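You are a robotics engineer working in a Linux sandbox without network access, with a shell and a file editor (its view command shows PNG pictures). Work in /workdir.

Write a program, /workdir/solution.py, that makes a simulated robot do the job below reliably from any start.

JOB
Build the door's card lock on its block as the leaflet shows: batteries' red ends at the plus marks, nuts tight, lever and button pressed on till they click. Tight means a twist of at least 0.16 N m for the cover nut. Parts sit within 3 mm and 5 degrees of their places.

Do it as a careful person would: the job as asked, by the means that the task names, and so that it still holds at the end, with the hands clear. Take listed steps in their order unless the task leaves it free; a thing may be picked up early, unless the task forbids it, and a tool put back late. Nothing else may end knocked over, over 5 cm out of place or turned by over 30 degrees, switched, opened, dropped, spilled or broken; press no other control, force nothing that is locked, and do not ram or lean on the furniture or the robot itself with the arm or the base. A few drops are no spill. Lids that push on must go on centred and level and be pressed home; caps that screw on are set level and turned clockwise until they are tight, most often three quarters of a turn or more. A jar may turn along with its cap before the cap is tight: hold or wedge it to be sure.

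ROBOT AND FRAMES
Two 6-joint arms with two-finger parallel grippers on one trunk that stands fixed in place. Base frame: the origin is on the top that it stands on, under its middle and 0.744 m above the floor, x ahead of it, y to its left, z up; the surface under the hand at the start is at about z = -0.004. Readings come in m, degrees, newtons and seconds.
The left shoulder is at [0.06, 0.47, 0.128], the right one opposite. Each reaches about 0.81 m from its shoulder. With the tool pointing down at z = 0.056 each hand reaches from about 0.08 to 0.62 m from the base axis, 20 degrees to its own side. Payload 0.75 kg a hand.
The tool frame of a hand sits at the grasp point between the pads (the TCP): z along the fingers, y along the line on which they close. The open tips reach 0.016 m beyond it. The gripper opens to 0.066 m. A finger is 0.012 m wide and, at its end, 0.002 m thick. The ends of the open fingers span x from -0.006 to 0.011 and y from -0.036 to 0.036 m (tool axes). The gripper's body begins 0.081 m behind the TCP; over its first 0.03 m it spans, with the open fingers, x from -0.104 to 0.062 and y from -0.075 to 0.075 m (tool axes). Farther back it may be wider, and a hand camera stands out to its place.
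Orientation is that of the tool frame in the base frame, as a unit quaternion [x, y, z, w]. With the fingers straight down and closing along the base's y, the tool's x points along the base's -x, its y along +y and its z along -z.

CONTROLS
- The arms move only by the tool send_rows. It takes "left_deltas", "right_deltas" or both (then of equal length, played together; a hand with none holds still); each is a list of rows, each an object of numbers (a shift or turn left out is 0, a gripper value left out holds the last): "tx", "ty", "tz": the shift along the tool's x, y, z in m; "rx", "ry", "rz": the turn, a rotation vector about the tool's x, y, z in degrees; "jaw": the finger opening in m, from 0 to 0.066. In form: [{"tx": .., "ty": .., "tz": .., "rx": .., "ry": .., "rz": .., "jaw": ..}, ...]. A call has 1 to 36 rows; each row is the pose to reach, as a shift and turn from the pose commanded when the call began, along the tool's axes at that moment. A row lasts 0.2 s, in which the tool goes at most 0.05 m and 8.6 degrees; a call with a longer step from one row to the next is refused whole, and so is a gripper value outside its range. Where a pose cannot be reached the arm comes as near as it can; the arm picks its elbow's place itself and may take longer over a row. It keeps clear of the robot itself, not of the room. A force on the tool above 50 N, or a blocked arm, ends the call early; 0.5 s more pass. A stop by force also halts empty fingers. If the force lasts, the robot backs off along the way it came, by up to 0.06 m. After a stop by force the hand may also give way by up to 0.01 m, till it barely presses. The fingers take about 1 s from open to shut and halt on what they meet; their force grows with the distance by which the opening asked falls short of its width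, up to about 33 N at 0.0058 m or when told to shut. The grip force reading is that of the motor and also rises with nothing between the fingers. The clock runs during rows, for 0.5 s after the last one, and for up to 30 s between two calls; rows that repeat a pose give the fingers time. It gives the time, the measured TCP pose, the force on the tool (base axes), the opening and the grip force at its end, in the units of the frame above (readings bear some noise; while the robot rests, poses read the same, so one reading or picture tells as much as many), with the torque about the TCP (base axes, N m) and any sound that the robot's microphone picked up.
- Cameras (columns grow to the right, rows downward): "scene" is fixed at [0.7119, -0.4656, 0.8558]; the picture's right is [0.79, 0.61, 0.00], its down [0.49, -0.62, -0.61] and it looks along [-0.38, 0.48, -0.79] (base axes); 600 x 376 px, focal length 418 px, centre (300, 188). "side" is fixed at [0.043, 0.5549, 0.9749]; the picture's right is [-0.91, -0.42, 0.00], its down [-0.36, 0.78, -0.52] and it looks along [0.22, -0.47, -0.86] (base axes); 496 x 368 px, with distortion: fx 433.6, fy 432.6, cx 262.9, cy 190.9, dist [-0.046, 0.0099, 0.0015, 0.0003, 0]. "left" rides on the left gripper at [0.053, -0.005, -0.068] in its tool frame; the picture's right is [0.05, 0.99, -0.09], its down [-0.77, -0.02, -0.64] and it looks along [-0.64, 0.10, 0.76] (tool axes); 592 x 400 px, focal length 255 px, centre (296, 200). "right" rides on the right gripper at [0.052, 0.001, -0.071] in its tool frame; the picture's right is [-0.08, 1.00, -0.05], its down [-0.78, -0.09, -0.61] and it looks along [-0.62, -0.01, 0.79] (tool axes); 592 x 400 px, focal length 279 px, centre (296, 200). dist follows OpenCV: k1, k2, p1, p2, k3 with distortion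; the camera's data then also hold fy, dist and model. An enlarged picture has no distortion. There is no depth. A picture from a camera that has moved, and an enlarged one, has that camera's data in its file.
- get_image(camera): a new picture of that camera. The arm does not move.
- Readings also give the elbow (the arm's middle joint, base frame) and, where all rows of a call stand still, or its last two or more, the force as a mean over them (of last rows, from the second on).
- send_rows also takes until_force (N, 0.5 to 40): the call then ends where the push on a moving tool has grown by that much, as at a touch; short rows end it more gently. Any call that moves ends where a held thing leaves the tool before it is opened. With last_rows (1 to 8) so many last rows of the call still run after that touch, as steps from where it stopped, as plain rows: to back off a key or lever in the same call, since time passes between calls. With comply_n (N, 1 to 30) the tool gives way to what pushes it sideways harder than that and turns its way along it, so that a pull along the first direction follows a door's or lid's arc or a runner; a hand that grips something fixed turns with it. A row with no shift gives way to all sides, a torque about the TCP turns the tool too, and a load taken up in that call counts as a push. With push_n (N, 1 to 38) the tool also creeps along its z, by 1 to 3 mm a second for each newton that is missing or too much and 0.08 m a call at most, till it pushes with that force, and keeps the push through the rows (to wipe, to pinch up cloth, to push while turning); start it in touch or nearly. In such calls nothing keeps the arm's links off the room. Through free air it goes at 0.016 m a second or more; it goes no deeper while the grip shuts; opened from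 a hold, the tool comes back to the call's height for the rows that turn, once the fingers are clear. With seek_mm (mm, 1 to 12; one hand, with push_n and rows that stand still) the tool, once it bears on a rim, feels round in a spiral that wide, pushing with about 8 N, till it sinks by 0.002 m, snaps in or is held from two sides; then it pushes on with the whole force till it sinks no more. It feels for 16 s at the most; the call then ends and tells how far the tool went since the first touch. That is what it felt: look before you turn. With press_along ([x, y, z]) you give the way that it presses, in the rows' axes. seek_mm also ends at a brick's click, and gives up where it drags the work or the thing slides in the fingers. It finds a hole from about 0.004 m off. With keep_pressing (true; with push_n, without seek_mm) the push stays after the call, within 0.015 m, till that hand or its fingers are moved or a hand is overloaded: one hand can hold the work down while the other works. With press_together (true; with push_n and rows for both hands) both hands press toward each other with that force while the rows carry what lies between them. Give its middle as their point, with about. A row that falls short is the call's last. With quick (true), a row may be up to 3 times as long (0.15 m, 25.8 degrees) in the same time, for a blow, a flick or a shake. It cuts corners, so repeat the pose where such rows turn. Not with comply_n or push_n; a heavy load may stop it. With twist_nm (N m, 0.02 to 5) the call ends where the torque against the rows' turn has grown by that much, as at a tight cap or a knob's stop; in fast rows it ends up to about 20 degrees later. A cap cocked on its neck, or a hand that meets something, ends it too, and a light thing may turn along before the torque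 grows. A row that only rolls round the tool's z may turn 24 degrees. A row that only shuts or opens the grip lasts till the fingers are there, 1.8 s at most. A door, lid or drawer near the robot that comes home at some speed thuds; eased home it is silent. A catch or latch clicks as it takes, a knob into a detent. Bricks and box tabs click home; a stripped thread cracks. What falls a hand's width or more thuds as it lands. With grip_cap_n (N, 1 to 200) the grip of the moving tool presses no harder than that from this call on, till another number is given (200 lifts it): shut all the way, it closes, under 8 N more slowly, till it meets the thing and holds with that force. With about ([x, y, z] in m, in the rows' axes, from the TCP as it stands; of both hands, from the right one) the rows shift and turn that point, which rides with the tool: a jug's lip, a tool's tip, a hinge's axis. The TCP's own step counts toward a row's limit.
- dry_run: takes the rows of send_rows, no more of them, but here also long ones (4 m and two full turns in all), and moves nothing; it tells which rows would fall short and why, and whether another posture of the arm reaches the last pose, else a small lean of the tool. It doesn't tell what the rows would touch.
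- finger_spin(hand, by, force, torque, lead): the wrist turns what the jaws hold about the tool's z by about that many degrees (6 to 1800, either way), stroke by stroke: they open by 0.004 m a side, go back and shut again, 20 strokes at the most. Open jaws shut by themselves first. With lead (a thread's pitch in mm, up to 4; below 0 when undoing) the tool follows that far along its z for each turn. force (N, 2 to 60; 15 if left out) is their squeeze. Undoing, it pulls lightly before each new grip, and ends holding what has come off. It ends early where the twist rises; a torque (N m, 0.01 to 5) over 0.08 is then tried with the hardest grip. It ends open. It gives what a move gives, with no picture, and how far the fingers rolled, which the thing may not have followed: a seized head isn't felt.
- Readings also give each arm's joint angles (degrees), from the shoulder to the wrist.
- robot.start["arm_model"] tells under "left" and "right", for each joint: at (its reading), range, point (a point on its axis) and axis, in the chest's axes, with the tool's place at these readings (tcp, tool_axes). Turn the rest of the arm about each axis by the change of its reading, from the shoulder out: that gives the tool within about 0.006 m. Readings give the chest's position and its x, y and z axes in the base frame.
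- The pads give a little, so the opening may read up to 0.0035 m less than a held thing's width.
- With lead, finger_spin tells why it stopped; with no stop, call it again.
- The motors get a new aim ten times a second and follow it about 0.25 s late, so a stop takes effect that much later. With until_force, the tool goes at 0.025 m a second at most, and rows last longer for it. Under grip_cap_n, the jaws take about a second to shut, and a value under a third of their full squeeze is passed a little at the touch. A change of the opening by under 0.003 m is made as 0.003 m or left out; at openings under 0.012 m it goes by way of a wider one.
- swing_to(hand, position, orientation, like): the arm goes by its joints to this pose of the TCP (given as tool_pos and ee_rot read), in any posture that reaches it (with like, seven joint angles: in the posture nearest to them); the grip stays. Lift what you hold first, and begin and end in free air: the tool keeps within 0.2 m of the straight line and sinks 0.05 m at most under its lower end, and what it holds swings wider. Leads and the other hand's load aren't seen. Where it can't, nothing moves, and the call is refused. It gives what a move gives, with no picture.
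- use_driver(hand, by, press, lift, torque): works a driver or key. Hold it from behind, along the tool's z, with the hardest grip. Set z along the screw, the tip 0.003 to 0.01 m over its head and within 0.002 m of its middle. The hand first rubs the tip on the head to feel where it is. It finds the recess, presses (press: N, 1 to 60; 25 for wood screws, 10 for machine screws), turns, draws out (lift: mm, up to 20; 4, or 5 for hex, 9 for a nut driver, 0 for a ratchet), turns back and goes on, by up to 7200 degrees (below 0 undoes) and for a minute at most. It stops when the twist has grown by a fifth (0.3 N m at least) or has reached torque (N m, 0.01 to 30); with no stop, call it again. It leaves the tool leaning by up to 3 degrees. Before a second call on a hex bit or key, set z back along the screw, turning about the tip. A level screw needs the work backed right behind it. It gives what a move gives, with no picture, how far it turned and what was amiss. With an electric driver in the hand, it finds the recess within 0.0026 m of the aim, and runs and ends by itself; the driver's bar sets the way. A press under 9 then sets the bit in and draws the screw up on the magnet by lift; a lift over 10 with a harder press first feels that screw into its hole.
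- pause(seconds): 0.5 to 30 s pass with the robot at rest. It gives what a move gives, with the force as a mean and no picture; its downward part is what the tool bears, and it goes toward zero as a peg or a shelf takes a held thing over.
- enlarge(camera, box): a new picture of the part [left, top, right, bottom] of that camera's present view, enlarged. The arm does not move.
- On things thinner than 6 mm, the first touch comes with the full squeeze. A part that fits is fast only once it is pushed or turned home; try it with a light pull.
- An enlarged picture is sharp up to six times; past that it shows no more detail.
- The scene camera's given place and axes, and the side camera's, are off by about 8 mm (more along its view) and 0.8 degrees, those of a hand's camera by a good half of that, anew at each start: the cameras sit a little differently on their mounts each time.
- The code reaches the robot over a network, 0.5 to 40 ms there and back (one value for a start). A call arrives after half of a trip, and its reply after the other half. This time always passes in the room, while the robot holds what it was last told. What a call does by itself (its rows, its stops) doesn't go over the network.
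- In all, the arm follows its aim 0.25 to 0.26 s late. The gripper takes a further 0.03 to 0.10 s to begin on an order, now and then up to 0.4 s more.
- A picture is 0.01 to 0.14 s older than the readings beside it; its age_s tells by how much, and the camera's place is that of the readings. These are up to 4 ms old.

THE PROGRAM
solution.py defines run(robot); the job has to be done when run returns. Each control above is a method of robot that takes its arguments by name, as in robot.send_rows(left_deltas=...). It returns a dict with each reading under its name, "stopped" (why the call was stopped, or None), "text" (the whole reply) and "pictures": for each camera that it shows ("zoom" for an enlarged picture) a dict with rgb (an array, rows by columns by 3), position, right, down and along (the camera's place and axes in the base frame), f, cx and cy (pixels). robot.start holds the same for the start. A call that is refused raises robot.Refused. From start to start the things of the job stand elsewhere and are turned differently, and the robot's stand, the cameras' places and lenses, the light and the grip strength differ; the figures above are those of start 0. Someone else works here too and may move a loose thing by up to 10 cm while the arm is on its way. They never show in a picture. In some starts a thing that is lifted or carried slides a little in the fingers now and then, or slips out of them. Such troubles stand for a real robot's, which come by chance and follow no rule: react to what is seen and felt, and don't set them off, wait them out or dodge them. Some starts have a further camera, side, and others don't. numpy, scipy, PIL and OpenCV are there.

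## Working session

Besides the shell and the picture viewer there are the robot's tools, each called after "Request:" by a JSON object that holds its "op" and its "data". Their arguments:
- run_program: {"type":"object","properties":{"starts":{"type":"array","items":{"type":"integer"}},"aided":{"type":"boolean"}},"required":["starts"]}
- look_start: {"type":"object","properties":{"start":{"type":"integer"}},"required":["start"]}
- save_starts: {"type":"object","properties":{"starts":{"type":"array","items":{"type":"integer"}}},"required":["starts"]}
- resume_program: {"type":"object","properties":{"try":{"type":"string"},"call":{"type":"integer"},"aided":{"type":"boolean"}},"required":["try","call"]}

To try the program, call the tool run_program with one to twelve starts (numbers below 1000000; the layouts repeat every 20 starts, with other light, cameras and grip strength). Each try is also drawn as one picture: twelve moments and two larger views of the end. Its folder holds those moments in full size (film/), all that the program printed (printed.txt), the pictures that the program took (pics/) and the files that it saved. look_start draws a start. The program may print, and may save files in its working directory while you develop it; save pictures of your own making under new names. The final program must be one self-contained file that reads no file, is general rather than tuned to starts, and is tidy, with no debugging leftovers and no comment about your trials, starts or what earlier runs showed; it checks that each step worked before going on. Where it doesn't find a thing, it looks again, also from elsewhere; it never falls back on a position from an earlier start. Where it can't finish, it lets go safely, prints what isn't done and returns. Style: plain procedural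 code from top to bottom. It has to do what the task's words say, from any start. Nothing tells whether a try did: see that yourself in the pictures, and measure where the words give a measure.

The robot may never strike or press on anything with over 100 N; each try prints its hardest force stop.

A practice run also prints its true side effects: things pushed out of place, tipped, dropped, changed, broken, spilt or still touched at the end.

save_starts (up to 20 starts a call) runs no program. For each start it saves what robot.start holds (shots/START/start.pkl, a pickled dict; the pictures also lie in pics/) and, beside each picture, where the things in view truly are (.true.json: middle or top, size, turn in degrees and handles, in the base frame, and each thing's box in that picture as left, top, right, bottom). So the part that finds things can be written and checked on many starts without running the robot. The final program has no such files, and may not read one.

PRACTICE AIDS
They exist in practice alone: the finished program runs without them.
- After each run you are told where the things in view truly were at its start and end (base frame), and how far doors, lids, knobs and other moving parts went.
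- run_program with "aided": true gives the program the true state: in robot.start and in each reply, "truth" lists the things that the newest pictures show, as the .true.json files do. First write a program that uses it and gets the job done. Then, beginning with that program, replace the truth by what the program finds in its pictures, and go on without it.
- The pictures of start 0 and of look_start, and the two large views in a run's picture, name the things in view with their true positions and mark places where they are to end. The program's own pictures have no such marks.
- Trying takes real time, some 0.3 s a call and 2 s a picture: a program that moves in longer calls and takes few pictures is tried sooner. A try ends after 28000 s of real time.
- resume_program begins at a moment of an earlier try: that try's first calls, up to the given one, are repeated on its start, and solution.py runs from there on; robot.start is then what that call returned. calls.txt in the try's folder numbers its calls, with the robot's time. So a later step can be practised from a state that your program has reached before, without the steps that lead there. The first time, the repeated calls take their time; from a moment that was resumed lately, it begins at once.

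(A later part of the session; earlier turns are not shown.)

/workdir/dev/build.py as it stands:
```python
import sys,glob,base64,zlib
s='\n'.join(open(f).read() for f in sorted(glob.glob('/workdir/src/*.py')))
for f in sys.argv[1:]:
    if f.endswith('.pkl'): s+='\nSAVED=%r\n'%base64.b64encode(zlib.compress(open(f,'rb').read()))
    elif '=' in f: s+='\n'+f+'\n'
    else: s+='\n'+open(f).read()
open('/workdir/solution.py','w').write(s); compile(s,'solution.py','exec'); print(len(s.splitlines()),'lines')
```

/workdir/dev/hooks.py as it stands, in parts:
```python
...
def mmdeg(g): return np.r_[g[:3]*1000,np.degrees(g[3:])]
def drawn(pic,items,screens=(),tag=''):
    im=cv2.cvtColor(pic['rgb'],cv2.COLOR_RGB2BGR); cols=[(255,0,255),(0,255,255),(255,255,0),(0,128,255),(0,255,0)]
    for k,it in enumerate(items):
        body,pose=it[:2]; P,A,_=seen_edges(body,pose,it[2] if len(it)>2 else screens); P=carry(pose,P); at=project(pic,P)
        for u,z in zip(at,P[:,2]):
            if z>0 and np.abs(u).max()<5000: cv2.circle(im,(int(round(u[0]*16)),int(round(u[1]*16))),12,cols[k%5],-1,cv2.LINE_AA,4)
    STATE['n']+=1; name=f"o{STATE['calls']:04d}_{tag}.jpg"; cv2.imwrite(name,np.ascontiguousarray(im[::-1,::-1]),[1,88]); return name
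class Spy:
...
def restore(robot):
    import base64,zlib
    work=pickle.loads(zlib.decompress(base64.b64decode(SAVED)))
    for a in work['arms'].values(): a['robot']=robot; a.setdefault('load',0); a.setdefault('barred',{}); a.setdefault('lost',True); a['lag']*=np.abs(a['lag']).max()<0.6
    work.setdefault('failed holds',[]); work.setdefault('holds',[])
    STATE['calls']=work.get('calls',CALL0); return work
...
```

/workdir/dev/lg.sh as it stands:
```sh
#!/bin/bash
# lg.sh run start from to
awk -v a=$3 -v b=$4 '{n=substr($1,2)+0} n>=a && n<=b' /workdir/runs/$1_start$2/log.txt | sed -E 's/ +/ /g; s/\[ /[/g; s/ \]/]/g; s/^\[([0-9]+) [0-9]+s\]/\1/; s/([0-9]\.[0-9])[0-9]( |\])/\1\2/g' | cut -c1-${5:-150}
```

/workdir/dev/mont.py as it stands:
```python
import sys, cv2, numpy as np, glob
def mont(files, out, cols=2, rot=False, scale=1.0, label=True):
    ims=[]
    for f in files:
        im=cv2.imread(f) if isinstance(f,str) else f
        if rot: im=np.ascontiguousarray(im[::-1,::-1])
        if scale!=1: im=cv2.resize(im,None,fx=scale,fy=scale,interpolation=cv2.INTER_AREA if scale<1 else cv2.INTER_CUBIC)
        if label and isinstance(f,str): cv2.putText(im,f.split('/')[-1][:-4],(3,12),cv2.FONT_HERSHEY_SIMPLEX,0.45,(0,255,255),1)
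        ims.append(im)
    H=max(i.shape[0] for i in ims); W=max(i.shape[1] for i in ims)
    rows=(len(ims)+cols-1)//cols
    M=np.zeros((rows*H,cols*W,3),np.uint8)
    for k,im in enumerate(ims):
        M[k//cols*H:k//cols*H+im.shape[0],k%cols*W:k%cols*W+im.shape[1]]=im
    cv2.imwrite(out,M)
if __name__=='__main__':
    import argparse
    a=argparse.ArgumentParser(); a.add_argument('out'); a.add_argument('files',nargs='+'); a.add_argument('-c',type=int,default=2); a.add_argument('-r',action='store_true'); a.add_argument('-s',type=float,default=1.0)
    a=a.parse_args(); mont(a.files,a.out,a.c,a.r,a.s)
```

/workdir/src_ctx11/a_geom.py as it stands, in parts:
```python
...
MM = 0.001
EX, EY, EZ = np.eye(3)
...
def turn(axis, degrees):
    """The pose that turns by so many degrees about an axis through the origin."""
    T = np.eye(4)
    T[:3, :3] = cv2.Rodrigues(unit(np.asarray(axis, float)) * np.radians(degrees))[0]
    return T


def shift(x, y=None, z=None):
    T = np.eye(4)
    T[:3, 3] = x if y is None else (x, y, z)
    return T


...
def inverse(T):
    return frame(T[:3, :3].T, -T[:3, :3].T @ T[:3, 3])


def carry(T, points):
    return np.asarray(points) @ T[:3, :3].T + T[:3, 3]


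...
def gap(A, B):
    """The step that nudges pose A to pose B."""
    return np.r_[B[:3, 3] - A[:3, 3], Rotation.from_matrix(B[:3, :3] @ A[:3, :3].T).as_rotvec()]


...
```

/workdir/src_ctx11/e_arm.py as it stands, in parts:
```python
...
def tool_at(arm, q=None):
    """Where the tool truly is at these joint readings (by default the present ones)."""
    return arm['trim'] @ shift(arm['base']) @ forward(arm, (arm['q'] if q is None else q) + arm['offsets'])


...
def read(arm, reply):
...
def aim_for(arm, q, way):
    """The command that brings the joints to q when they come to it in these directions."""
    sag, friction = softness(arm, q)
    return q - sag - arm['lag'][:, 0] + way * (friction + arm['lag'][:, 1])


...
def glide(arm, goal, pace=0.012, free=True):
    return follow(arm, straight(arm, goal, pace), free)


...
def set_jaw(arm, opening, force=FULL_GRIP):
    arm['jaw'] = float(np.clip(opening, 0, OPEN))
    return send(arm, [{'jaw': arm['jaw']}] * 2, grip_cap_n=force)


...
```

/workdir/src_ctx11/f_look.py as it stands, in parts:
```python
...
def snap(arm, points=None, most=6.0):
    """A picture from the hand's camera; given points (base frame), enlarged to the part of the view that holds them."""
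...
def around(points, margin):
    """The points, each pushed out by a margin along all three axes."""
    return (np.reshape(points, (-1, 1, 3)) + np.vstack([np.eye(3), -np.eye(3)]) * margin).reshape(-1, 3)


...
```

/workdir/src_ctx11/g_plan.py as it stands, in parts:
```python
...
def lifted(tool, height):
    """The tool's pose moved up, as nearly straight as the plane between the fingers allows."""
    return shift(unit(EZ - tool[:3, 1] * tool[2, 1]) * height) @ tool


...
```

```bash
cd /workdir && cat src/g_plan.py
```

```text
# ---------------------------------------------------------------- choosing holds and ways

FINGER_TIP, PAD_MIDDLE, PAD_HALF = 16 * MM, 3 * MM, 6 * MM
PICK_RISE, APPROACH_GAP, RELEASE_GAP = 48 * MM, 13 * MM, 5 * MM
TILTS = tuple(range(-56, 57, 8))


def body_of(item):
    return PARTS[item['kind']]['body']


def middle_of(kind, pose):
    return carry(pose, np.array(PARTS[kind]['middle']) * MM)


def hand_of(opening):
    return hand_bulk(round(min(opening, OPEN) / MM))


def obstacles(work, skip=()):
    """The shapes and poses of all that stands on the table, but for the items to skip."""
    fixed = [(body, work['board']) for body in (BOARD, TABLE, FIXTURES, LEAFLET)] + [(BLOCK, work['block']), (ROBOT_FEET, np.eye(4))]
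    loose = [item for item in work['items'] if item['pose'] is not None and not any(item is other for other in skip)]
    return fixed + [(body_of(item), item['pose']) for item in loose]


def on_board(work, points):
    """How far inside the board's edge each point lies, seen from above."""
    return -outside(carry(inverse(work['board']), np.reshape(points, (-1, 3))) * (1, 1, 0), {'planes': BOARD['planes'][:, :4]})


def rested(work, kind, pose):
    """The pose raised or lowered till the part touches the board or the table."""
    points = carry(pose, PARTS[kind]['body']['points'])
    ground = work['board'][2, 3] + np.where(on_board(work, points) > 0, BOARD_TOP, TABLE_TOP) * MM
    return shift(0, 0, (ground - points[:, 2]).max()) @ pose


def hold_pose(grip, yaw, tilt):
    """The tool's pose in the part's frame, leaning by tilt about the line on which the fingers close."""
    slant = np.radians(tilt)
    depth = max((grip['at'][2] - grip['low'] - PAD_HALF * abs(np.sin(slant))) / max(np.cos(slant), 0.5), 0 if grip['cant'] else 3 * MM)
    return shift(grip['at']) @ turn(EZ, yaw) @ turn(EX, grip['cant']) @ turn(EY, tilt) @ DOWN @ shift(-PAD_MIDDLE, 0, depth - FINGER_TIP)


def tip_height(tool):
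    return carry(tool, [(PAD_MIDDLE + x, 0, FINGER_TIP) for x in (-PAD_HALF, PAD_HALF)])[:, 2].min()


def drawn_back(hold, pose, ground):
    """A hold on a tipped part at a pose, drawn back till the fingertips clear the ground."""
    return hold @ shift(0, 0, min(tip_height(pose @ hold) - ground - 0.8 * MM, 0) / max(-(pose @ hold)[2, 2], 0.5))


def lifted(tool, height):
    """The tool's pose moved up, as nearly straight as the plane between the fingers allows."""
    return shift(unit(EZ - tool[:3, 1] * tool[2, 1]) * height) @ tool


def strain(arm, tool, rise, roll=0):
    """A cost for the arm's posture at a pose and at a rise above it; infinite if one is out of reach or leaves no room to roll."""
    cost = (angle(tool[:3, 2], -EZ) / 25) ** 2
    for pose in (tool, lifted(tool, rise)):
        q = joints_for(arm, pose)
        if min(joint_room(q), JOINT_HIGH[5] - arm['sense'] * q[5] - roll) < 2:
            return np.inf
        cost += (max(58 - q[2], 0) / 18) ** 2 + (max(20 - min((q - JOINT_LOW).min(), (JOINT_HIGH - q).min()), 0) / 18) ** 2
    return cost


def barred(arm, tool, opening):
    """Whether the robot would keep the hand from coming so near to its own shoulder.

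    A dry run tells.  It goes by the opening that the fingers have, so the pose is tried farther in by what they are yet to open."""
    if joints_for(arm, tool)[2] < 128:
        return False
    if not arm['held'] and arm['opening'] > 36 * MM:
        set_jaw(arm, 30 * MM)
    inward = unit(arm['shoulder'] * (1, 1, 0) - tool[:3, 3])
    wider = np.sign(inward @ tool[:3, 1]) * max(min(opening, OPEN) - arm['opening'], 0) / 2
    q = joints_for(arm, shift(7 * MM * inward) @ tool @ shift(0, wider, 0))
    key = tuple(np.round(2 * q))
    if key not in arm['barred']:
        way = [*np.linspace(arm['command'], raised(arm, q, 0.12), 12)[1:], q]
        rows = rows_between(forward(arm, arm['command']), [forward(arm, stop) for stop in way])
        arm['barred'][key] = f' {len(rows)} (' in ask(arm, 'dry_run', **{arm['name'] + '_deltas': rows})['text']
    return arm['barred'][key]


def squeeze(arm, tool, opening, things):
    """A cost for how little room the hand has at a pose and on its way up; infinite if it would touch."""
    hand = hand_of(opening)
    if clearance(hand, tool, things, 1 * MM) < 0.2 * MM:
        return np.inf
    room = min(clearance(hand, lifted(tool, height), things, 7 * MM) for height in (6 * MM, 20 * MM, 45 * MM, 80 * MM))
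    return np.inf if room < 0.5 * MM or barred(arm, tool, opening) else (7 - room / MM) ** 2 / 8


def approach(arm, tool, width, things):
    """The cost of coming round a part of this width, and the opening for it: a narrower one where there is no room for the usual."""
    for spare, cost in ((APPROACH_GAP, 0), (APPROACH_GAP / 2, 3)):
        cost += squeeze(arm, tool, width + spare, things)
        if cost < np.inf:
            break
    return cost, min(width + spare, OPEN)


def cheapest(options):
    """The best of some options (cost, further cost, choice); the further cost is a function, called only where it can matter."""
    best = (np.inf, None)
    for cost, further, choice in sorted(options, key=lambda option: option[0]):
        if cost >= best[0]:
            break
        best = min(best, (cost + further(), choice), key=lambda pair: pair[0])
    return best


def seats_for(work, item, goal, hold):
    """The poses that count as the goal, with a cost for each: turned by the part's symmetry, and leaning where that may be."""
    turned = [goal['pose'] @ turn(EZ, yaw) for yaw in range(0, 360, PARTS[item['kind']]['period'] or 15)]
    leaning = [(1 + (by / 16) ** 2, rested(work, item['kind'], pose @ turn(hold[:3, 1], by))) for pose in turned for by in goal.get('leans', ())]
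    return [(0, pose) for pose in turned] + leaning


def best_seat(work, arm, item, goal, hold, width):
    """The best pose in which to put down a part that is held like this, with its cost."""
    nested = [other for other in work['items'] if item['kind'] == 'battery' and other['step'] is not None]
    things = obstacles(work, [item] + nested)
    return cheapest([(cost + strain(arm, pose @ hold, goal['hover'], goal.get('roll', 0)), functools.partial(squeeze, arm, pose @ hold, width + RELEASE_GAP, things), pose)
                     for cost, pose in seats_for(work, item, goal, hold)])


def holds_on(work, item, start):
    """The ways to take a part at a pose: a cost, a function for the cost of coming round it, a name shared by like holds, and the hold."""
    things, period, holds = obstacles(work, [item]), PARTS[item['kind']]['period'] or 15, []
    ground, tipped = carry(start, body_of(item)['points'])[:, 2].min(), start[2, 2] < 0.7
    for number, grip in enumerate(PARTS[item['kind']]['grips']):
        for yaw, tilt in itertools.product(grip['yaws'], range(-160, 161, 8) if tipped else TILTS):
            if tipped and abs((start @ turn(EZ, yaw))[2, 1]) > 0.2:
                continue
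            hold = drawn_back(hold_pose(grip, yaw, tilt), start, ground) if tipped else hold_pose(grip, yaw, tilt)
            failures = sum(close_to(start @ hold, failed, 15 * MM, 20) for failed in work['failed holds'])
            for arm in work['arms'].values():
                coming = functools.cache(functools.partial(approach, arm, start @ hold, grip['width'], things))
                holds.append((strain(arm, start @ hold, PICK_RISE) + 4 * failures, coming, (tilt, yaw % period, number, arm['name']), (arm, grip, hold)))
    return holds


def best_move(work, item, holds, goal):
    """The best of these holds for carrying a part to a goal, with its cost: the arm, the grip and the tool's pose on the part."""
    known = {}

    def further(coming, name, arm, grip, hold):
        if known.get(name) == np.inf or coming()[0] == np.inf:
            return np.inf
        if name not in known:
            known[name] = best_seat(work, arm, item, goal, hold, grip['width'])[0]
        return coming()[0] + known[name]

    return cheapest([(cost, functools.partial(further, coming, name, *move), move) for cost, coming, name, move in holds
                     if name[0] in goal.get('tilts', TILTS) and (move[1]['fits'] or 'seat' not in goal)])


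def free_spots(work, item, tip=0):
    """Poses in which the part would rest on the flat, upright or tipped, clear of all else: a few between the arms and one before each."""
    kind, body = item['kind'], body_of(item)
    things = [thing for thing in obstacles(work, [item]) if thing[0] is not BOARD and thing[0] is not TABLE]
    places = sorted(((x, y) for x in np.arange(0.13, 0.36, 0.015) for y in np.arange(-0.12, 0.121, 0.03)), key=lambda p: np.hypot(p[0] - 0.24, p[1] / 2))
    spots = []
    for ahead, aside, count in ((0, 0, 3), (0.08, 0.26, 1), (0.08, -0.26, 1)):
        for yaw in range(0, 360 if tip else PARTS[kind]['period'] or 1, 45):
            found, facing = [], turn(EZ, heading(work['block'][:3, 0]) + yaw) @ turn(EY, tip)
            for x, y in places:
                if len(found) < count and all(np.linalg.norm((x + ahead, y + aside) - carry(other, body['middle'])[:2]) > 0.05 for other in found):
                    pose = rested(work, kind, shift(x + ahead, y + aside, 0) @ facing @ shift(-body['middle']))
                    inside = on_board(work, carry(pose, body['points']))
                    if (inside.min() > 2 * MM or inside.max() < -15 * MM) and clearance(body, pose, things) > 18 * MM:
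                        found.append(pose)
            spots += found
    return spots


def best_way(work, item, start, goal):
    """The best way from a pose to a goal, straight or by way of standing on a free spot: its cost, its first move and where that ends."""
    holds = holds_on(work, item, start)
    best = (*best_move(work, item, holds, goal), goal)
    if best[0] > 9:
        leans = (-24, -12, 12, 24) if start[2, 2] < 0.7 and item['kind'] != 'spindle' else ()
        onward = [(best_move(work, item, holds_on(work, item, pose), goal)[0], pose) for pose in free_spots(work, item)]
        for later, pose in sorted(onward, key=lambda pair: pair[0]):
            if later + 4 < best[0]:
                stop = {'pose': pose, 'hover': 30 * MM, 'leans': leans}
                cost, move = best_move(work, item, holds, stop)
                best = min(best, (cost + later + 3, move, stop), key=lambda way: way[0])
    return best


def plan_move(work, item, goal):
    """The next carry that brings a part towards its goal, or None: the arm, the grip, the tool's pose on the part and where it ends.

    A tipped part that is hard to right as it lies is first laid down elsewhere."""
    best = best_way(work, item, item['pose'], goal)
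    if best[0] > 22 and item['pose'][2, 2] < 0.7:
        holds = holds_on(work, item, item['pose'])
        for pose in free_spots(work, item, PARTS[item['kind']].get('tips', [0])[0]):
            stop = {'pose': pose, 'hover': 30 * MM, 'tilts': range(-160, 161, 8)}
            cost, move = best_move(work, item, holds, stop)
            if cost + 15 < best[0]:
                best = min(best, (cost + best_way(work, item, pose, goal)[0] + 3, move, stop), key=lambda way: way[0])
    return (*best[1], best[2]) if best[0] < np.inf else None


def raised(arm, q, height):
    """A posture that holds the hand higher by about so much."""
    straight_up = joints_for(arm, shift(0, 0, height) @ tool_at(arm, q))
    if joint_room(straight_up) > 8:
        return straight_up
    back = np.degrees(height / np.linalg.norm(tool_at(arm, q)[:2, 3] - arm['shoulder'][:2]))
    return np.clip(q + (0, -back, 0, 0, back, 0), JOINT_LOW, JOINT_HIGH)


def rise(arm, height):
    """Takes the hand up, as straight as the arm allows."""
    try:
        glide(arm, lifted(tool_at(arm), height), 0.008, free=False)
    except Trouble:
        follow(arm, sweep(arm, arm['q'], raised(arm, arm['q'], height)), free=False)


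def travel(work, arm, goal):
    """Takes the hand to a pose by a way that keeps it and its load clear of everything."""
    other = next(a for a in work['arms'].values() if a is not arm)
    things = obstacles(work, [arm['held']['item']] if arm['held'] else []) + [(hand_of(OPEN), tool_at(other))]
    if not arm['held'] and arm['opening'] > arm['jaw'] + 4 * MM:
        set_jaw(arm, arm['jaw'])
    bodies = [(hand_of(max(arm['opening'], arm['jaw'])), np.eye(4))]
    if arm['held']:
        bodies.append((body_of(arm['held']['item']), arm['held']['pose']))

    def room(q):
        return min(clearance(body, tool_at(arm, q) @ place, things, 20 * MM) for body, place in bodies)

    if arm['lost'] and room(arm['q']) > 10 * MM:
        regain_track(arm)
    arm['trim'] = np.eye(4)
    start, end = arm['q'], joints_for(arm, goal)
    if joint_room(end) < 0:
        raise Trouble('a pose is out of reach')
    need, routes = min(20 * MM, 0.9 * room(start), 0.9 * room(end)), []
    rises = ((0, 0), (0, 0.06), (0.06, 0), (0.06, 0.06), (0.12, 0.06), (0.06, 0.12), (0.12, 0.12), (0.2, 0.2), (0.12, 0.01))
    for outward, (first, last) in itertools.product((0, 12), rises):
        beside = end - (outward, 0, 0, 0, 0, 0)
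        stops = [start] + [raised(arm, q, height) for q, height in ((start, first), (beside, last)) if height] + [end]
        path = [q for a, b in zip(stops, stops[1:]) for q in sweep(arm, a, b)]
        routes.append((min(map(room, path)), path))
        if routes[-1][0] >= need:
            break
    least, path = max(routes, key=lambda route: route[0])
    if least < min(need, 4 * MM):
        raise Trouble('there is no clear way for the hand')
    if follow(arm, path)['stopped']:
        raise Trouble('the hand met something on its way')
    arm['parked'] = False


def parking_pose(arm):
    return shift(0.29, 0.42 * arm['side'], 0.21) @ turn(EZ, -20 * arm['side']) @ DOWN


def park(work, arm):
    if not arm.get('parked'):
        travel(work, arm, parking_pose(arm))
        arm['parked'] = True


def take_turn(work, arm):
    """Gets the other arm out of this one's way."""
    park(work, next(a for a in work['arms'].values() if a is not arm))
```

```bash
cd /workdir && dev/lg.sh 043 124 786 824 170 | grep -v "glide\|travel"; echo; dev/lg.sh 043 118 812 840 170| grep -v "glide\|travel"; grep -h -B4 -A3 "force" runs/043_start11[15]/log.txt | cut -c1-250
```

```text
787 feel err [0.1 0.1 1.6 0.0 -0.1 0.0] F [0. -1.1 8.1] z 115.4
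788 feel err [0.1 0.2 3.4 0.0 -0.5 0.3] F [1.8 2.2 9.2] z 115.2
789 PRESS 3 err [0.0 0.3 3.2 -0.0 -0.7 0.5] F [-7.9 -11.2 8.9]
790 PRESS 10 err [-0.3 0.4 3.1 -0.1 -0.9 0.9] F [-1.3 -1.4 19.1]
791 PRESS 18 err [-0.8 0.3 2.5 -0.6 -1.5 2.0] F [-8.9 -12.3 25.]
792 PRESS 26 err [-0.9 0.4 2.1 -0.7 -1.9 2.1] F [3. 6. 40.6]
793 relax moved [0.2 -0.5 0.8 0.1 -0.2 -0.1] F [2.7 5.4 0.5]
794 jaw 31.0 -> 31.2 tips 40.5 F [-3.3 -3.5 -1.1]
795 feel err [1. -0.6 -1.4 0.0 -0.0 -0.4] F [-9.3 -14.1 -2.3] z 126.8
797 lock share 0.59/0.5 trim [-0.3 -0.1 0.1 -0.0 0.0 0.0]
797 SEATED button share 0.45/0.5 score 0.5 off [-0.0 0.0 2.1 0.6 1.0 -0.0] False
797 TROUBLE the button can't be pressed ['do_step', 'tamp']
797 STEP 14 button cpu 102
797 plan button left w 26.000000000000004 tilt -8 direct q [43. 32. 66. 6. 78. 116.] cpu 0.4
800 measure button True share 0.6 moved [-0.8 0.3 0.4 -1.4 0.1 -0.0] tilt 0.5 rest 75.4
802 measure button True share 0.5 moved [0.0 -0.3 0.5 -0.2 0.7 -0.0] tilt 0.6 rest 75.9
804 jaw 0.0 -> 24.3 tips 39.7 F [-1. 0. 2.4]
805 feel err [0.2 -0.3 -0.2 0.0 0.1 -0.2] F [-0.4 -1. -5.1] z 123.2
807 held share 0.54/0.5 open 24.3 moved [-0.1 0.1 -0.3 -0.4 -0.1 -0.0]
809 held share 0.60/0.6 open 24.3 moved [0.0 -0.0 -0.1 0.0 -0.0 0.0]
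809 lock share 0.76/0.7 trim [0.9 -0.1 0.1 0.1 0.0 -0.0]
811 held share 0.56/0.5 open 24.3 moved [0.0 0.0 -0.1 -0.0 0.0 -0.0]
811 lock share 0.70/0.0 trim [0.0 0.0 -0.0 0. -0.0 0.0]
814 feel err [0.2 -0.1 1.1 -0.2 -0.4 -0.0] F [0. 0. 3.3] z 112.9
815 feel err [0.6 -0.4 2.3 -0.1 -0.4 -0.1] F [0.4 0.4 3.5] z 112.1
816 PRESS 3 err [0.4 -0.4 1.8 -0.1 -0.2 0.3] F [-1.5 2.2 7.4]
817 reply send_rows {} None heard: snap
817 PRESS 10 err [0.4 -0.2 0.4 -0.0 0. 0.3] F [1.2 0.2 18.1]
819 PRESS 2.5 err [0.5 -0.2 0.4 -0.0 0. 0.3] F [-8.2 5.7 4.5]
820 jaw 31.0 -> 31.5 tips 32.9 F [-4.7 5.1 -0.4]
821 feel err [0.5 0.3 1.4 -0.1 -0.4 0.4] F [0.5 -0.7 -5.] z 120.0
823 lock share 0.75/0.7 trim [-0.1 -0.0 -0.0 0.0 0. -0.0]
823 SEATED button share 0.65/0.7 score 0.6 off [0.0 0.4 0.1 -0.2 -0.0 -0.] True
824 END cpu 107

816 plan button right w 26.000000000000004 tilt -24 direct q [-10. 9. 127. 31. 41. 83.] cpu 0.7
819 measure button True share 0.6 moved [2.6 0.2 0.2 0.5 -0.5 -0.] tilt 0.0 rest 0.5
821 measure button True share 0.6 moved [-0.2 -0.2 0.1 0. -0. -0.] tilt 0.0 rest 0.7
823 jaw 0.0 -> 24.4 tips -47.0 F [0.4 0.2 4.1]
824 feel err [-0.5 -0.3 -1.2 0.0 0.3 -0.0] F [1.6 0.2 -7.9] z 29.1
826 held share 0.61/0.7 open 24.4 moved [-3.0 -0.0 -4.1 0.0 -12.5 -0.0]
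826 TROUBLE the button can't be put in as it is held ['do_step', 'bring', 'insert']
827 jaw 0.0 -> 24.4 tips -0.2 F [0.9 0.1 -6.6]
828 feel err [0.5 0.2 0.6 0.0 0.2 0.2] F [1.6 -0.3 -6.] z 110.7
831 held share 0.65/0.6 open 24.4 moved [0.0 -0.1 0.4 -0.1 -0.2 -0.0]
833 feel err [1.3 1. 3.0 0.4 -0.3 -0.0] F [-0.1 -1. 8.] z 26.9
834 relax moved [0.8 0.7 0.9 0.3 -0.2 -0.2] F [0.3 1.7 -0.6]
835 jaw 31.0 -> 31.3 tips -36.1 F [-0.2 -3.1 -0.8]
836 feel err [0.4 1.2 1.4 0.2 -0.1 0.1] F [-0.1 1.2 -5.9] z 35.4
838 STEP 14 button cpu 100
838 plan button left w 26.000000000000004 tilt 8 direct q [72. 32. 82. -7. 62. 46.] cpu 0.8
[368 663s]   PRESS 8 err [-0.99  0.27  0.41  0.02 -0.09  0.12] F [ 2.8  3.5 18.5]
[369 664s]   PRESS 16 err [-1.09  0.27  0.21  0.02 -0.09  0.12] F [-1.5 -0.6 25.1]
[370 666s]   PRESS 23 err [-1.29  0.48 -0.49  0.09 -0.18  0.4 ] F [-4.6 -5.7 30.7]
[371 667s]   PRESS 29 err [-1.29  0.58 -0.2   0.09 -0.18  0.4 ] F [ 0.3  0.2 38. ]
[372 668s]    reply send_rows {} stopped in row 4 (right hand): the force on the tool passed its limit at 50 N (the readings are from after the stop); the commanded pose is now the measured one stopped in row 4 (right hand): the force on the tool pas
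[372 668s]   PRESS 34 err [-1.09  0.47  0.2   0.09 -0.16  0.31] F [0.3 0.6 4.5]
[373 669s]   relax moved [ 0.2   0.8   0.69  0.35 -0.08  0.16] F [ 6.3  8.2 -1.5]
[374 671s]   feel  err [ 0.3   2.62  7.19  0.8  -0.55  0.19] F [ -9.  -10.7  -2.4] z 103.8
--
[391 673s]   PRESS 8 err [-0.27  0.99  1.4   0.24 -0.04  0.12] F [ 2.   3.1 17.8]
[392 675s]   PRESS 16 err [-0.38  0.68  1.09  0.17 -0.11  0.05] F [-4.5 -4.1 23.6]
[393 676s]   PRESS 23 err [-0.08  0.68  0.49  0.17 -0.11  0.15] F [-1.6 -0.9 31.9]
[394 678s]   PRESS 29 err [-0.19  0.28 -1.32  0.03  0.02  0.15] F [-1.9 -1.5 37.3]
[395 679s]    reply send_rows {} stopped in row 4 (right hand): the force on the tool passed its limit at 50 N (the readings are from after the stop); the commanded pose is now the measured one stopped in row 4 (right hand): the force on the tool pas
[395 679s]   PRESS 34 err [0.11 0.18 0.2  0.03 0.02 0.15] F [-2.  -1.3  2.4]
[396 680s]   relax moved [ 0.2  0.   0.3  0.  -0.   0. ] F [ 3.9  5.5 -0.8]
[397 682s]   feel  err [ 1.38  0.55  6.9   0.69 -0.87  0.09] F [ 2.   2.3 -4.4] z 99.3
```

```bash
cd /workdir && cat dev/x4.py; cat src/f_look.py | sed -n 1,60p; grep -n "def nut_shape" -A12 src/d_parts.py; cat > dev/x7.py <<'EOF'
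def run(robot):
    robot=Spy(robot); work=restore(robot); STATE['work']=work
    for a in work['arms'].values(): read(a,robot.start)
    arm=work['arms']['right']; arm['way']=np.zeros(6); arm['command']=aim_for(arm,arm['q'],arm['way']); arm['trim']=np.eye(4); arm['jaw']=0
    start=tool_at(arm); spot=carry(start,(3*MM,0,10*MM))
    def pic(tag):
        p=snap(arm,around(np.array([spot,carry(tool_at(arm),(3*MM,0,10*MM))]),25*MM)); drawn(p,[],tag=tag); print(tag,'t %.1f'%STATE['t'],'open %.1f'%(arm['opening']*1000),mmdeg(gap(start,tool_at(arm))))
    EXP(robot,work,arm,start,pic)
EOF
cat > dev/e1.py <<'EOF'
def EXP(robot,work,arm,start,pic):
    set_jaw(arm,25*MM); pic('open')
    glide(arm,lifted(start,6*MM),0.005,free=False); pic('up6')
    robot.pause(seconds=4); pic('wait')
    glide(arm,lifted(start,20*MM),0.008); pic('up20')
    set_jaw(arm,40*MM); pic('wide')
    for k in range(3): robot.pause(seconds=12); pic('wait%d'%k)
EOF
python3 dev/build.py dev/hooks.py dev/x7.py dev/e1.py runs/043_start110/state_588_12.pkl
```

```text
def run(robot):
    robot=Spy(robot); work=restore(robot); work.setdefault('board',work['block'])
    for i in work['items']:
        i.setdefault('measured',0); i.setdefault('last seen',None)
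        if i['step']: i['step']=next(s for s in STEPS if s['kind']==i['kind'] and np.allclose(s['seat'][:2,3],i['step']['seat'][:2,3],atol=0.003))
    if globals().get('RESYNC'):
        for a in work['arms'].values(): read(a,robot.start); a['parked']=False; a['jaw']=a['opening']; regain_track(a)
    try:
        for step in STEPS[FIRST:LAST]: see_through(work,step)
    except Exception as e: log(traceback.format_exc()); print('FAILED',e)
    save(work,'end')

# ---------------------------------------------------------------- looking through the hand cameras

def camera_at(arm):
    return tool_at(arm) @ arm['mount']


def view_pose(arm, spot, yaw, tilt, roll, far):
    """The tool's pose that has a spot at a distance in the part of the camera's view that the fingers leave free."""
    facing = turn(EZ, yaw) @ turn(EX, roll) @ turn(EY, tilt) @ DOWN
    return shift(spot - carry(facing @ arm['mount'], unit(np.array([0, -0.38, 1])) * far)) @ facing


def snap(arm, points=None, most=6.0):
    """A picture from the hand's camera; given points (base frame), enlarged to the part of the view that holds them."""
    robot, name, size = arm['robot'], arm['name'], arm['size']
    if points is None:
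        return prepare(robot.get_image(camera=name)['pictures'][name])
    lens = {'f': arm['lens']['f'], 'centre': np.array([arm['lens']['cx'], arm['lens']['cy']])}
    at = np.clip(project(lens, carry(inverse(camera_at(arm)), points)), 0, size)
    half = size / 2 * np.clip((np.ptp(at, axis=0) / size).max(), 1 / most, 0.95)
    middle = np.clip((at.min(0) + at.max(0)) / 2, half, size - half)
    return prepare(robot.enlarge(camera=name, box=[float(v) for v in (*(middle - half), *(middle + half))])['pictures']['zoom'])


def side_by_side(left, right):
    """Two adjoining pictures as one, with the brighter one dimmed to match the other."""
    a, b = left[:, -2:].astype(float), right[:, :2].astype(float)
    usable = (np.maximum(a, b) < 245) & (np.minimum(a, b) > 20)
    gain = np.median(a[usable] / b[usable]) if usable.any() else 1
    return np.hstack([left * min(1 / gain, 1), right * min(gain, 1)]).astype(np.uint8)


def panorama(arm):
    """The half of the camera's view that the fingers leave free, at twice the size."""
    width, height = (int(v) // 2 for v in arm['size'])
    left, right = (arm['robot'].enlarge(camera=arm['name'], box=[x, 0, x + width, height])['pictures']['zoom'] for x in (0, width))
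    return prepare(dict(left, rgb=side_by_side(left['rgb'], right['rgb'])))


def around(points, margin):
    """The points, each pushed out by a margin along all three axes."""
    return (np.reshape(points, (-1, 1, 3)) + np.vstack([np.eye(3), -np.eye(3)]) * margin).reshape(-1, 3)


def finger_screen(arm):
    return shape(*finger_pieces(arm['opening'], FINGER)), inverse(arm['mount']), 1.0 * MM


def find_mount(arm):
    """Corrects the camera's given place on the gripper from the look of the fingers."""
    fingers, given = shape(*finger_pieces(arm['opening'], FINGER[:2], (0, 1, 3, 4, 7))), inverse(arm['mount'])
    pictures = [snap(arm, around(carry(tool_at(arm), fingers['points']), 6 * MM), 2.0)]
    facing = frame(np.diag([1, -1, -1]), carry(given, (0, 0, 0.012)))
    tries = search(pictures[0], fingers, [shift(0, 0, d * MM) @ given for d in range(-20, 21, 2)], facing, 0.016, 0.5 * MM, keep=8)
    fits = [fit(pictures, fingers, pose, reach=2 * MM, prior=stiffness(10, 10, 0.4, 0.4), expected=given) for _, pose in tries]
    pose, share, _ = max(fits, key=lambda f: f[1], default=(given, 0, None))
    if share > 0.45:
        arm['mount'] = inverse(pose)
    return share > 0.45
52:def nut_shape():
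53-    slopes = np.radians(np.arange(5, 35, 6))
54-    out = np.c_[np.sin(slopes), 0 * slopes, np.cos(slopes)]
55-    dome = mark(edge_rows(15.9 * out + 1.1 * EZ, np.cross(EY, out), out @ turn(EZ, 15)[:3, :3], out @ turn(EZ, -15)[:3, :3], 0.01))
56-    knurl = mark(line((10, 0.35, 1), (10, 0.35, 13), EX, EX)[::3])
57-    return shape(disc(0, 0, 19.8, 0, 14.2, rims='bottom'), toothed(20.1, 19.15, 24, 0.26, 0.8, 14.2), round_hole(0, 0, 17.85, 14.2),
58-                 round_hole(0, 0, 5.6, 0, -EZ), *[moved(piece, turn(EZ, by)) for by in range(0, 360, 30) for piece in (dome, knurl)])
59-
60-
61-def lever_shape():
62-    """The lever mirrors too much to be fitted by its tones, so it goes by hue; its short ends count twice."""
63-    handle = box(0, -44.4, 21.2, 110.3, 22, 36, 3)
64-    ends = mark(handle['edges'][np.abs(handle['edges'][:, 3]) > 0.9])
2275 lines
```

Request:
{"op": "resume_program", "data": {"try": "043_start110", "call": 606}}

```text
start 110: the program ran to its end; ended at 1057 s after 16 calls; force stops 0; side effects: wj lock nut is still touched; picture: runs/044_start110/film.png
truly, at the start (base frame, m): square spindle middle [0.473, 0.269, 0.044], turned 165.0 degrees; spring cassette middle [0.485, 0.414, 0.016], turned -139.0 degrees; clutch wheel middle [0.369, 0.249, 0.016], turned -95.0 degrees; bolt bush middle [0.184, 0.269, 0.005], turned -51.0 degrees; lock motor middle [0.297, 0.278, 0.02], turned -139.0 degrees; reader circuit middle [0.383, 0.426, 0.015], turned -147.0 degrees; battery holder middle [0.48, -0.377, 0.014], turned 57.0 degrees; lock battery middle [0.288, -0.271, 0.017], turned -128.0 degrees; lock battery middle [0.506, -0.218, 0.017], turned 22.0 degrees; lock battery middle [0.419, -0.24, 0.017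], turned -39.0 degrees; lock cover middle [0.304, 0.045, 0.031], turned -77.0 degrees; cover nut middle [0.355, -0.176, 0.018], turned -74.0 degrees; cover nut middle [0.31, -0.328, 0.018], turned -51.0 degrees; bolt button middle [0.36, -0.312, 0.021], turned -105.0 degrees; lock lever middle [0.243, 0.301, 0.028], turned -178.0 degrees; lock block middle [0.433, 0.027, 0.052], turned -88.0 degrees
truly, at the end (base frame, m): square spindle middle [0.431, 0.082, 0.07], turned 2.0 degrees; spring cassette middle [0.431, 0.082, 0.062], turned -88.0 degrees; clutch wheel middle [0.431, 0.082, 0.074], turned 0.0 degrees; lock motor middle [0.433, 0.038, 0.066], turned -88.0 degrees; reader circuit middle [0.434, 0.004, 0.064], turned -88.0 degrees; battery holder middle [0.436, -0.06, 0.063], turned -88.0 degrees; lock battery middle [0.454, -0.059, 0.066], turned -88.0 degrees; lock battery middle [0.418, -0.061, 0.066], turned -87.0 degrees; lock battery middle [0.436, -0.06, 0.066], turned 92.0 degrees; lock cover middle [0.434, 0.028, 0.075], turned -88.0 degrees; cover nut middle [0.218, -0.003, 0.04], turned -149.0 degrees; cover nut middle [0.439, -0.109, 0.093], turned 97.0 degrees; bolt button middle [0.36, -0.312, 0.021], turned -105.0 degrees; lock lever middle [0.244, 0.301, 0.028], turned -178.0 degrees; door lock work board middle [0.373, 0.025, 0.015], turned -88.0 degrees; lock block middle [0.433, 0.027, 0.052], turned -88.0 degrees
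open t 1010.0 open 24.6 [0. 0. 0. 0. 0. 0.]
up6 t 1011.8 open 24.6 [ 0.11  0.94  5.77 -0.19  0.07  0.01]
wait t 1016.4 open 24.6 [ 0.11  0.94  5.77 -0.19  0.07  0.01]
up20 t 1018.1 open 24.6 [ 0.73 -0.79 20.16 -0.18  0.08  0.03]
wide t 1019.7 open 39.7 [ 0.73 -1.19 19.96 -0.18  0.08  0.03]
wait0 t 1032.2 open 39.7 [ 0.73 -1.19 19.96 -0.18  0.08  0.03]
wait1 t 1044.8 open 39.7 [ 0.73 -1.19 19.96 -0.18  0.08  0.03]
wait2 t 1057.3 open 39.7 [ 0.73 -1.19 19.96 -0.18  0.08  0.03]
```

```bash
cd /workdir; rm -f v/a.png; python3 dev/mont.py v/a.png runs/044_start110/o*.jpg -c 4 -s 0.65
```

```text
(no output)
```

View /workdir/v/a.png

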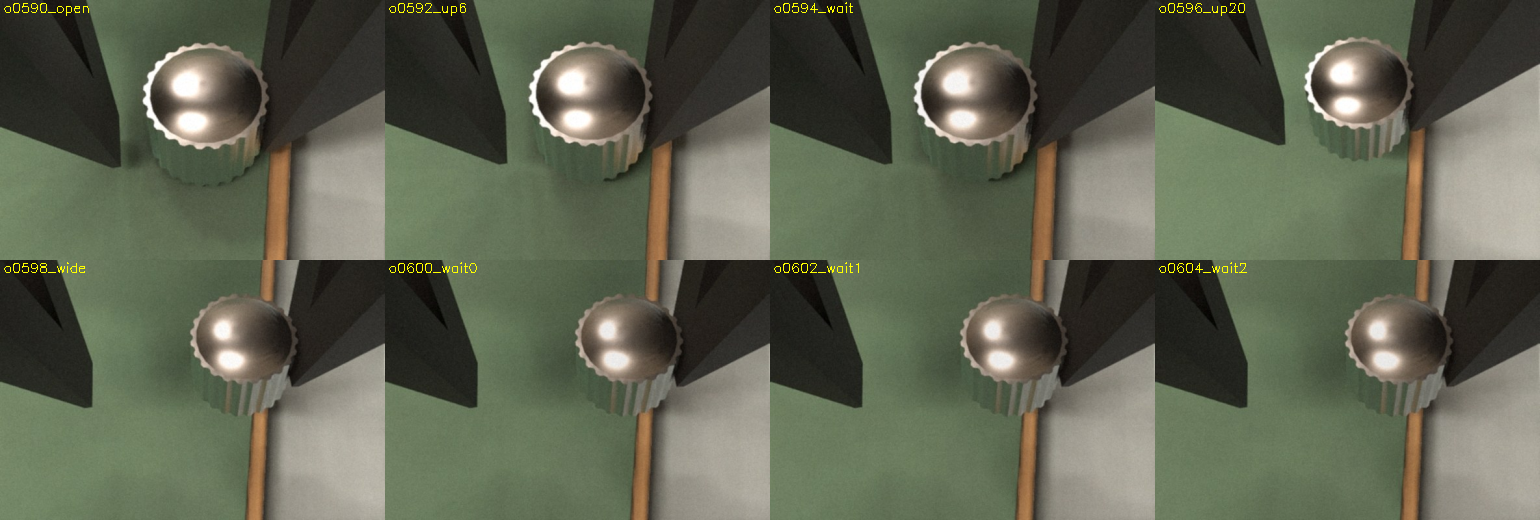

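```bash
cd /workdir && cat > dev/e1.py <<'EOF'
def EXP(robot,work,arm,start,pic):
    def check(tag):
        glide(arm,lifted(start,8*MM),0.005,free=False); pic(tag); glide(arm,start,0.005,free=False)
    set_jaw(arm,25*MM); pic('open')
    glide(arm,lifted(start,-3*MM),0.002,free=False); pic('down'); set_jaw(arm,33*MM); check('s1')
    set_jaw(arm,25*MM)
    tip=shift(3*MM,0,16*MM)
    for by in (12,-12): glide(arm,lifted(start,-1*MM)@tip@turn(EY,by)@inverse(tip),0.005,free=False); pic('y%d'%by)
    glide(arm,start,0.005,free=False); set_jaw(arm,33*MM); check('s3')
    set_jaw(arm,0,5); pic('shut'); set_jaw(arm,33*MM); check('s2')
EOF
python3 dev/build.py dev/hooks.py dev/x7.py dev/e1.py runs/043_start110/state_588_12.pkl
```

```text
2278 lines
```

Request:
{"op": "resume_program", "data": {"try": "043_start110", "call": 606}}

```text
start 110: the program ran to its end; ended at 1040 s after 24 calls; force stops 0; side effects: none; picture: runs/045_start110/film.png
truly, at the start (base frame, m): square spindle middle [0.473, 0.269, 0.044], turned 165.0 degrees; spring cassette middle [0.485, 0.414, 0.016], turned -139.0 degrees; clutch wheel middle [0.369, 0.249, 0.016], turned -95.0 degrees; bolt bush middle [0.184, 0.269, 0.005], turned -51.0 degrees; lock motor middle [0.297, 0.278, 0.02], turned -139.0 degrees; reader circuit middle [0.383, 0.426, 0.015], turned -147.0 degrees; battery holder middle [0.48, -0.377, 0.014], turned 57.0 degrees; lock battery middle [0.288, -0.271, 0.017], turned -128.0 degrees; lock battery middle [0.506, -0.218, 0.017], turned 22.0 degrees; lock battery middle [0.419, -0.24, 0.017], turned -39.0 degrees; lock cover middle [0.304, 0.045, 0.031], turned -77.0 degrees; cover nut middle [0.355, -0.176, 0.018], turned -74.0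 degrees; cover nut middle [0.31, -0.328, 0.018], turned -51.0 degrees; bolt button middle [0.36, -0.312, 0.021], turned -105.0 degrees; lock lever middle [0.243, 0.301, 0.028], turned -178.0 degrees; lock block middle [0.433, 0.027, 0.052], turned -88.0 degrees
truly, at the end (base frame, m): square spindle middle [0.431, 0.082, 0.07], turned 2.0 degrees; lock cover middle [0.434, 0.028, 0.075], turned -88.0 degrees; cover nut middle [0.227, 0.001, 0.018], turned -151.0 degrees; cover nut middle [0.439, -0.109, 0.093], turned 97.0 degrees; bolt button middle [0.36, -0.312, 0.021], turned -105.0 degrees; lock lever middle [0.244, 0.301, 0.028], turned -178.0 degrees; door lock work board middle [0.373, 0.025, 0.015], turned -88.0 degrees; lock block middle [0.433, 0.027, 0.052], turned -88.0 degrees; card lock leaflet middle [0.651, 0.036, 0.131], turned -87.0 degrees
open t 1010.0 open 24.6 [0. 0. 0. 0. 0. 0.]
down t 1011.8 open 24.6 [ 0.2   0.48 -3.09  0.09 -0.04 -0.  ]
s1 t 1015.1 open 32.6 [-0.39 -0.05  7.47 -0.18  0.08  0.11]
y12 t 1020.5 open 24.6 [ 0.42 -2.85 -0.91 11.39  2.71  0.26]
y-12 t 1023.6 open 24.6 [ -0.74   3.17   0.8  -11.17  -3.22  -0.17]
s3 t 1029.7 open 32.6 [-0.91  1.06  8.5   0.03 -0.21  0.38]
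shut t 1033.7 open 19.4 [-1.12  0.11 -0.3  -0.06 -0.17  0.27]
s2 t 1037.5 open 33.3 [-0.7   0.76  8.99 -0.03 -0.08  0.35]
```

```bash
cd /workdir; rm -f v/a.png; python3 dev/mont.py v/a.png runs/045_start110/o*.jpg -c 4 -s 0.6
```

```text
(no output)
```

View /workdir/v/a.png

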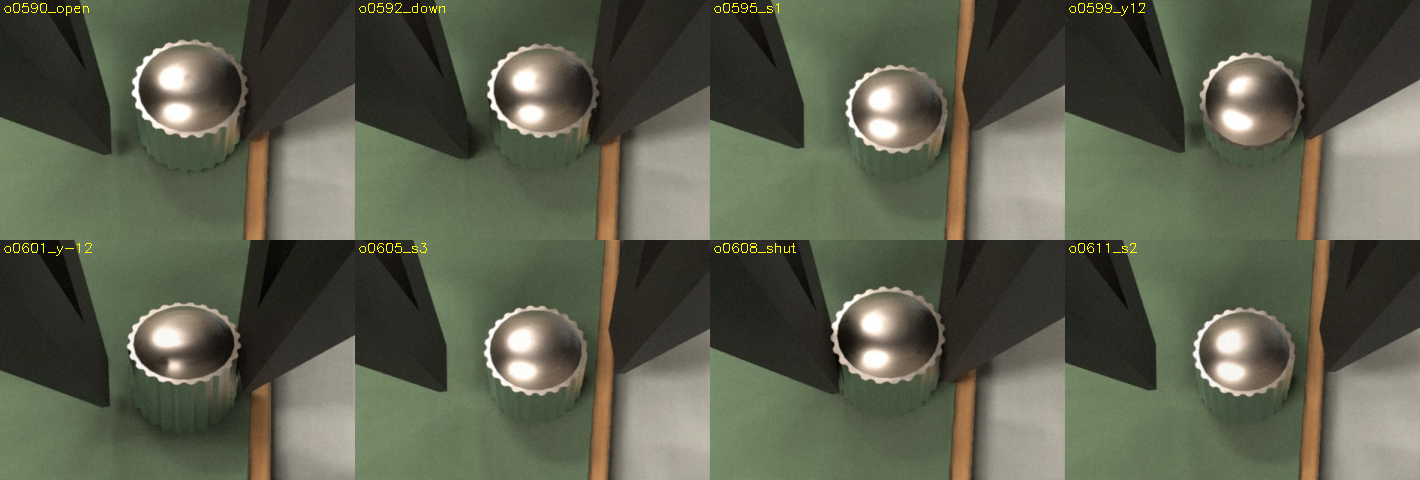

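```bash
cd /workdir && cat > dev/e1.py <<'EOF'
def EXP(robot,work,arm,start,pic):
    def check(tag):
        glide(arm,lifted(start,8*MM),0.005,free=False); pic(tag); glide(arm,start,0.005,free=False)
    set_jaw(arm,25*MM)
    for d in (1.2,2.2,3.2):
        glide(arm,lifted(start,-d*MM),0.002,free=False); print('dip',mmdeg(gap(start,tool_at(arm))),arm['force']); check('d%d'%d)
    glide(arm,lifted(start,-3*MM),0.002,free=False); set_jaw(arm,29*MM); check('w')
EOF
python3 dev/build.py dev/hooks.py dev/x7.py dev/e1.py runs/043_start110/state_588_12.pkl
```

```text
2275 lines
```

Request:
{"op": "resume_program", "data": {"try": "043_start110", "call": 606}}

```text
start 110: the program ran to its end; ended at 1035 s after 18 calls; force stops 0; side effects: none; picture: runs/046_start110/film.png
truly, at the start (base frame, m): square spindle middle [0.473, 0.269, 0.044], turned 165.0 degrees; spring cassette middle [0.485, 0.414, 0.016], turned -139.0 degrees; clutch wheel middle [0.369, 0.249, 0.016], turned -95.0 degrees; bolt bush middle [0.184, 0.269, 0.005], turned -51.0 degrees; lock motor middle [0.297, 0.278, 0.02], turned -139.0 degrees; reader circuit middle [0.383, 0.426, 0.015], turned -147.0 degrees; battery holder middle [0.48, -0.377, 0.014], turned 57.0 degrees; lock battery middle [0.288, -0.271, 0.017], turned -128.0 degrees; lock battery middle [0.506, -0.218, 0.017], turned 22.0 degrees; lock battery middle [0.419, -0.24, 0.017], turned -39.0 degrees; lock cover middle [0.304, 0.045, 0.031], turned -77.0 degrees; cover nut middle [0.355, -0.176, 0.018], turned -74.0 degrees; cover nut middle [0.31, -0.328, 0.018], turned -51.0 degrees; bolt button middle [0.36, -0.312, 0.021], turned -105.0 degrees; lock lever middle [0.243, 0.301, 0.028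], turned -178.0 degrees; lock block middle [0.433, 0.027, 0.052], turned -88.0 degrees
truly, at the end (base frame, m): square spindle middle [0.431, 0.082, 0.07], turned 2.0 degrees; lock cover middle [0.434, 0.028, 0.075], turned -88.0 degrees; cover nut middle [0.228, 0.003, 0.018], turned -155.0 degrees; cover nut middle [0.439, -0.109, 0.093], turned 97.0 degrees; bolt button middle [0.36, -0.312, 0.021], turned -105.0 degrees; lock lever middle [0.244, 0.301, 0.028], turned -178.0 degrees; door lock work board middle [0.373, 0.025, 0.015], turned -88.0 degrees; lock block middle [0.433, 0.027, 0.052], turned -88.0 degrees; card lock leaflet middle [0.651, 0.036, 0.131], turned -87.0 degrees
dip [-0.   -0.22 -2.8  -0.   -0.   -0.  ] [-2.1 -4.7  1. ]
d1 t 1013.7 open 24.6 [-0.19  0.15  8.39  0.    0.    0.01]
dip [ 0.1   0.19 -1.38  0.19 -0.07 -0.  ] [-2.3 -8.6  1.8]
d2 t 1019.5 open 24.6 [-0.49  0.04  7.62  0.28 -0.1   0.01]
dip [ 0.99  1.39 -2.06  0.37 -0.44  0.41] [0.  1.3 2.6]
d3 t 1026.3 open 24.6 [ 0.19  0.25  8.3  -0.01 -0.3  -0.18]
w t 1032.8 open 28.6 [-0.29  0.14  7.01  0.22  0.02  0.27]
```

```bash
cd /workdir; rm -f v/a.png; python3 dev/mont.py v/a.png runs/046_start110/o*.jpg -c 4 -s 0.6
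```

```text
(no output)
```

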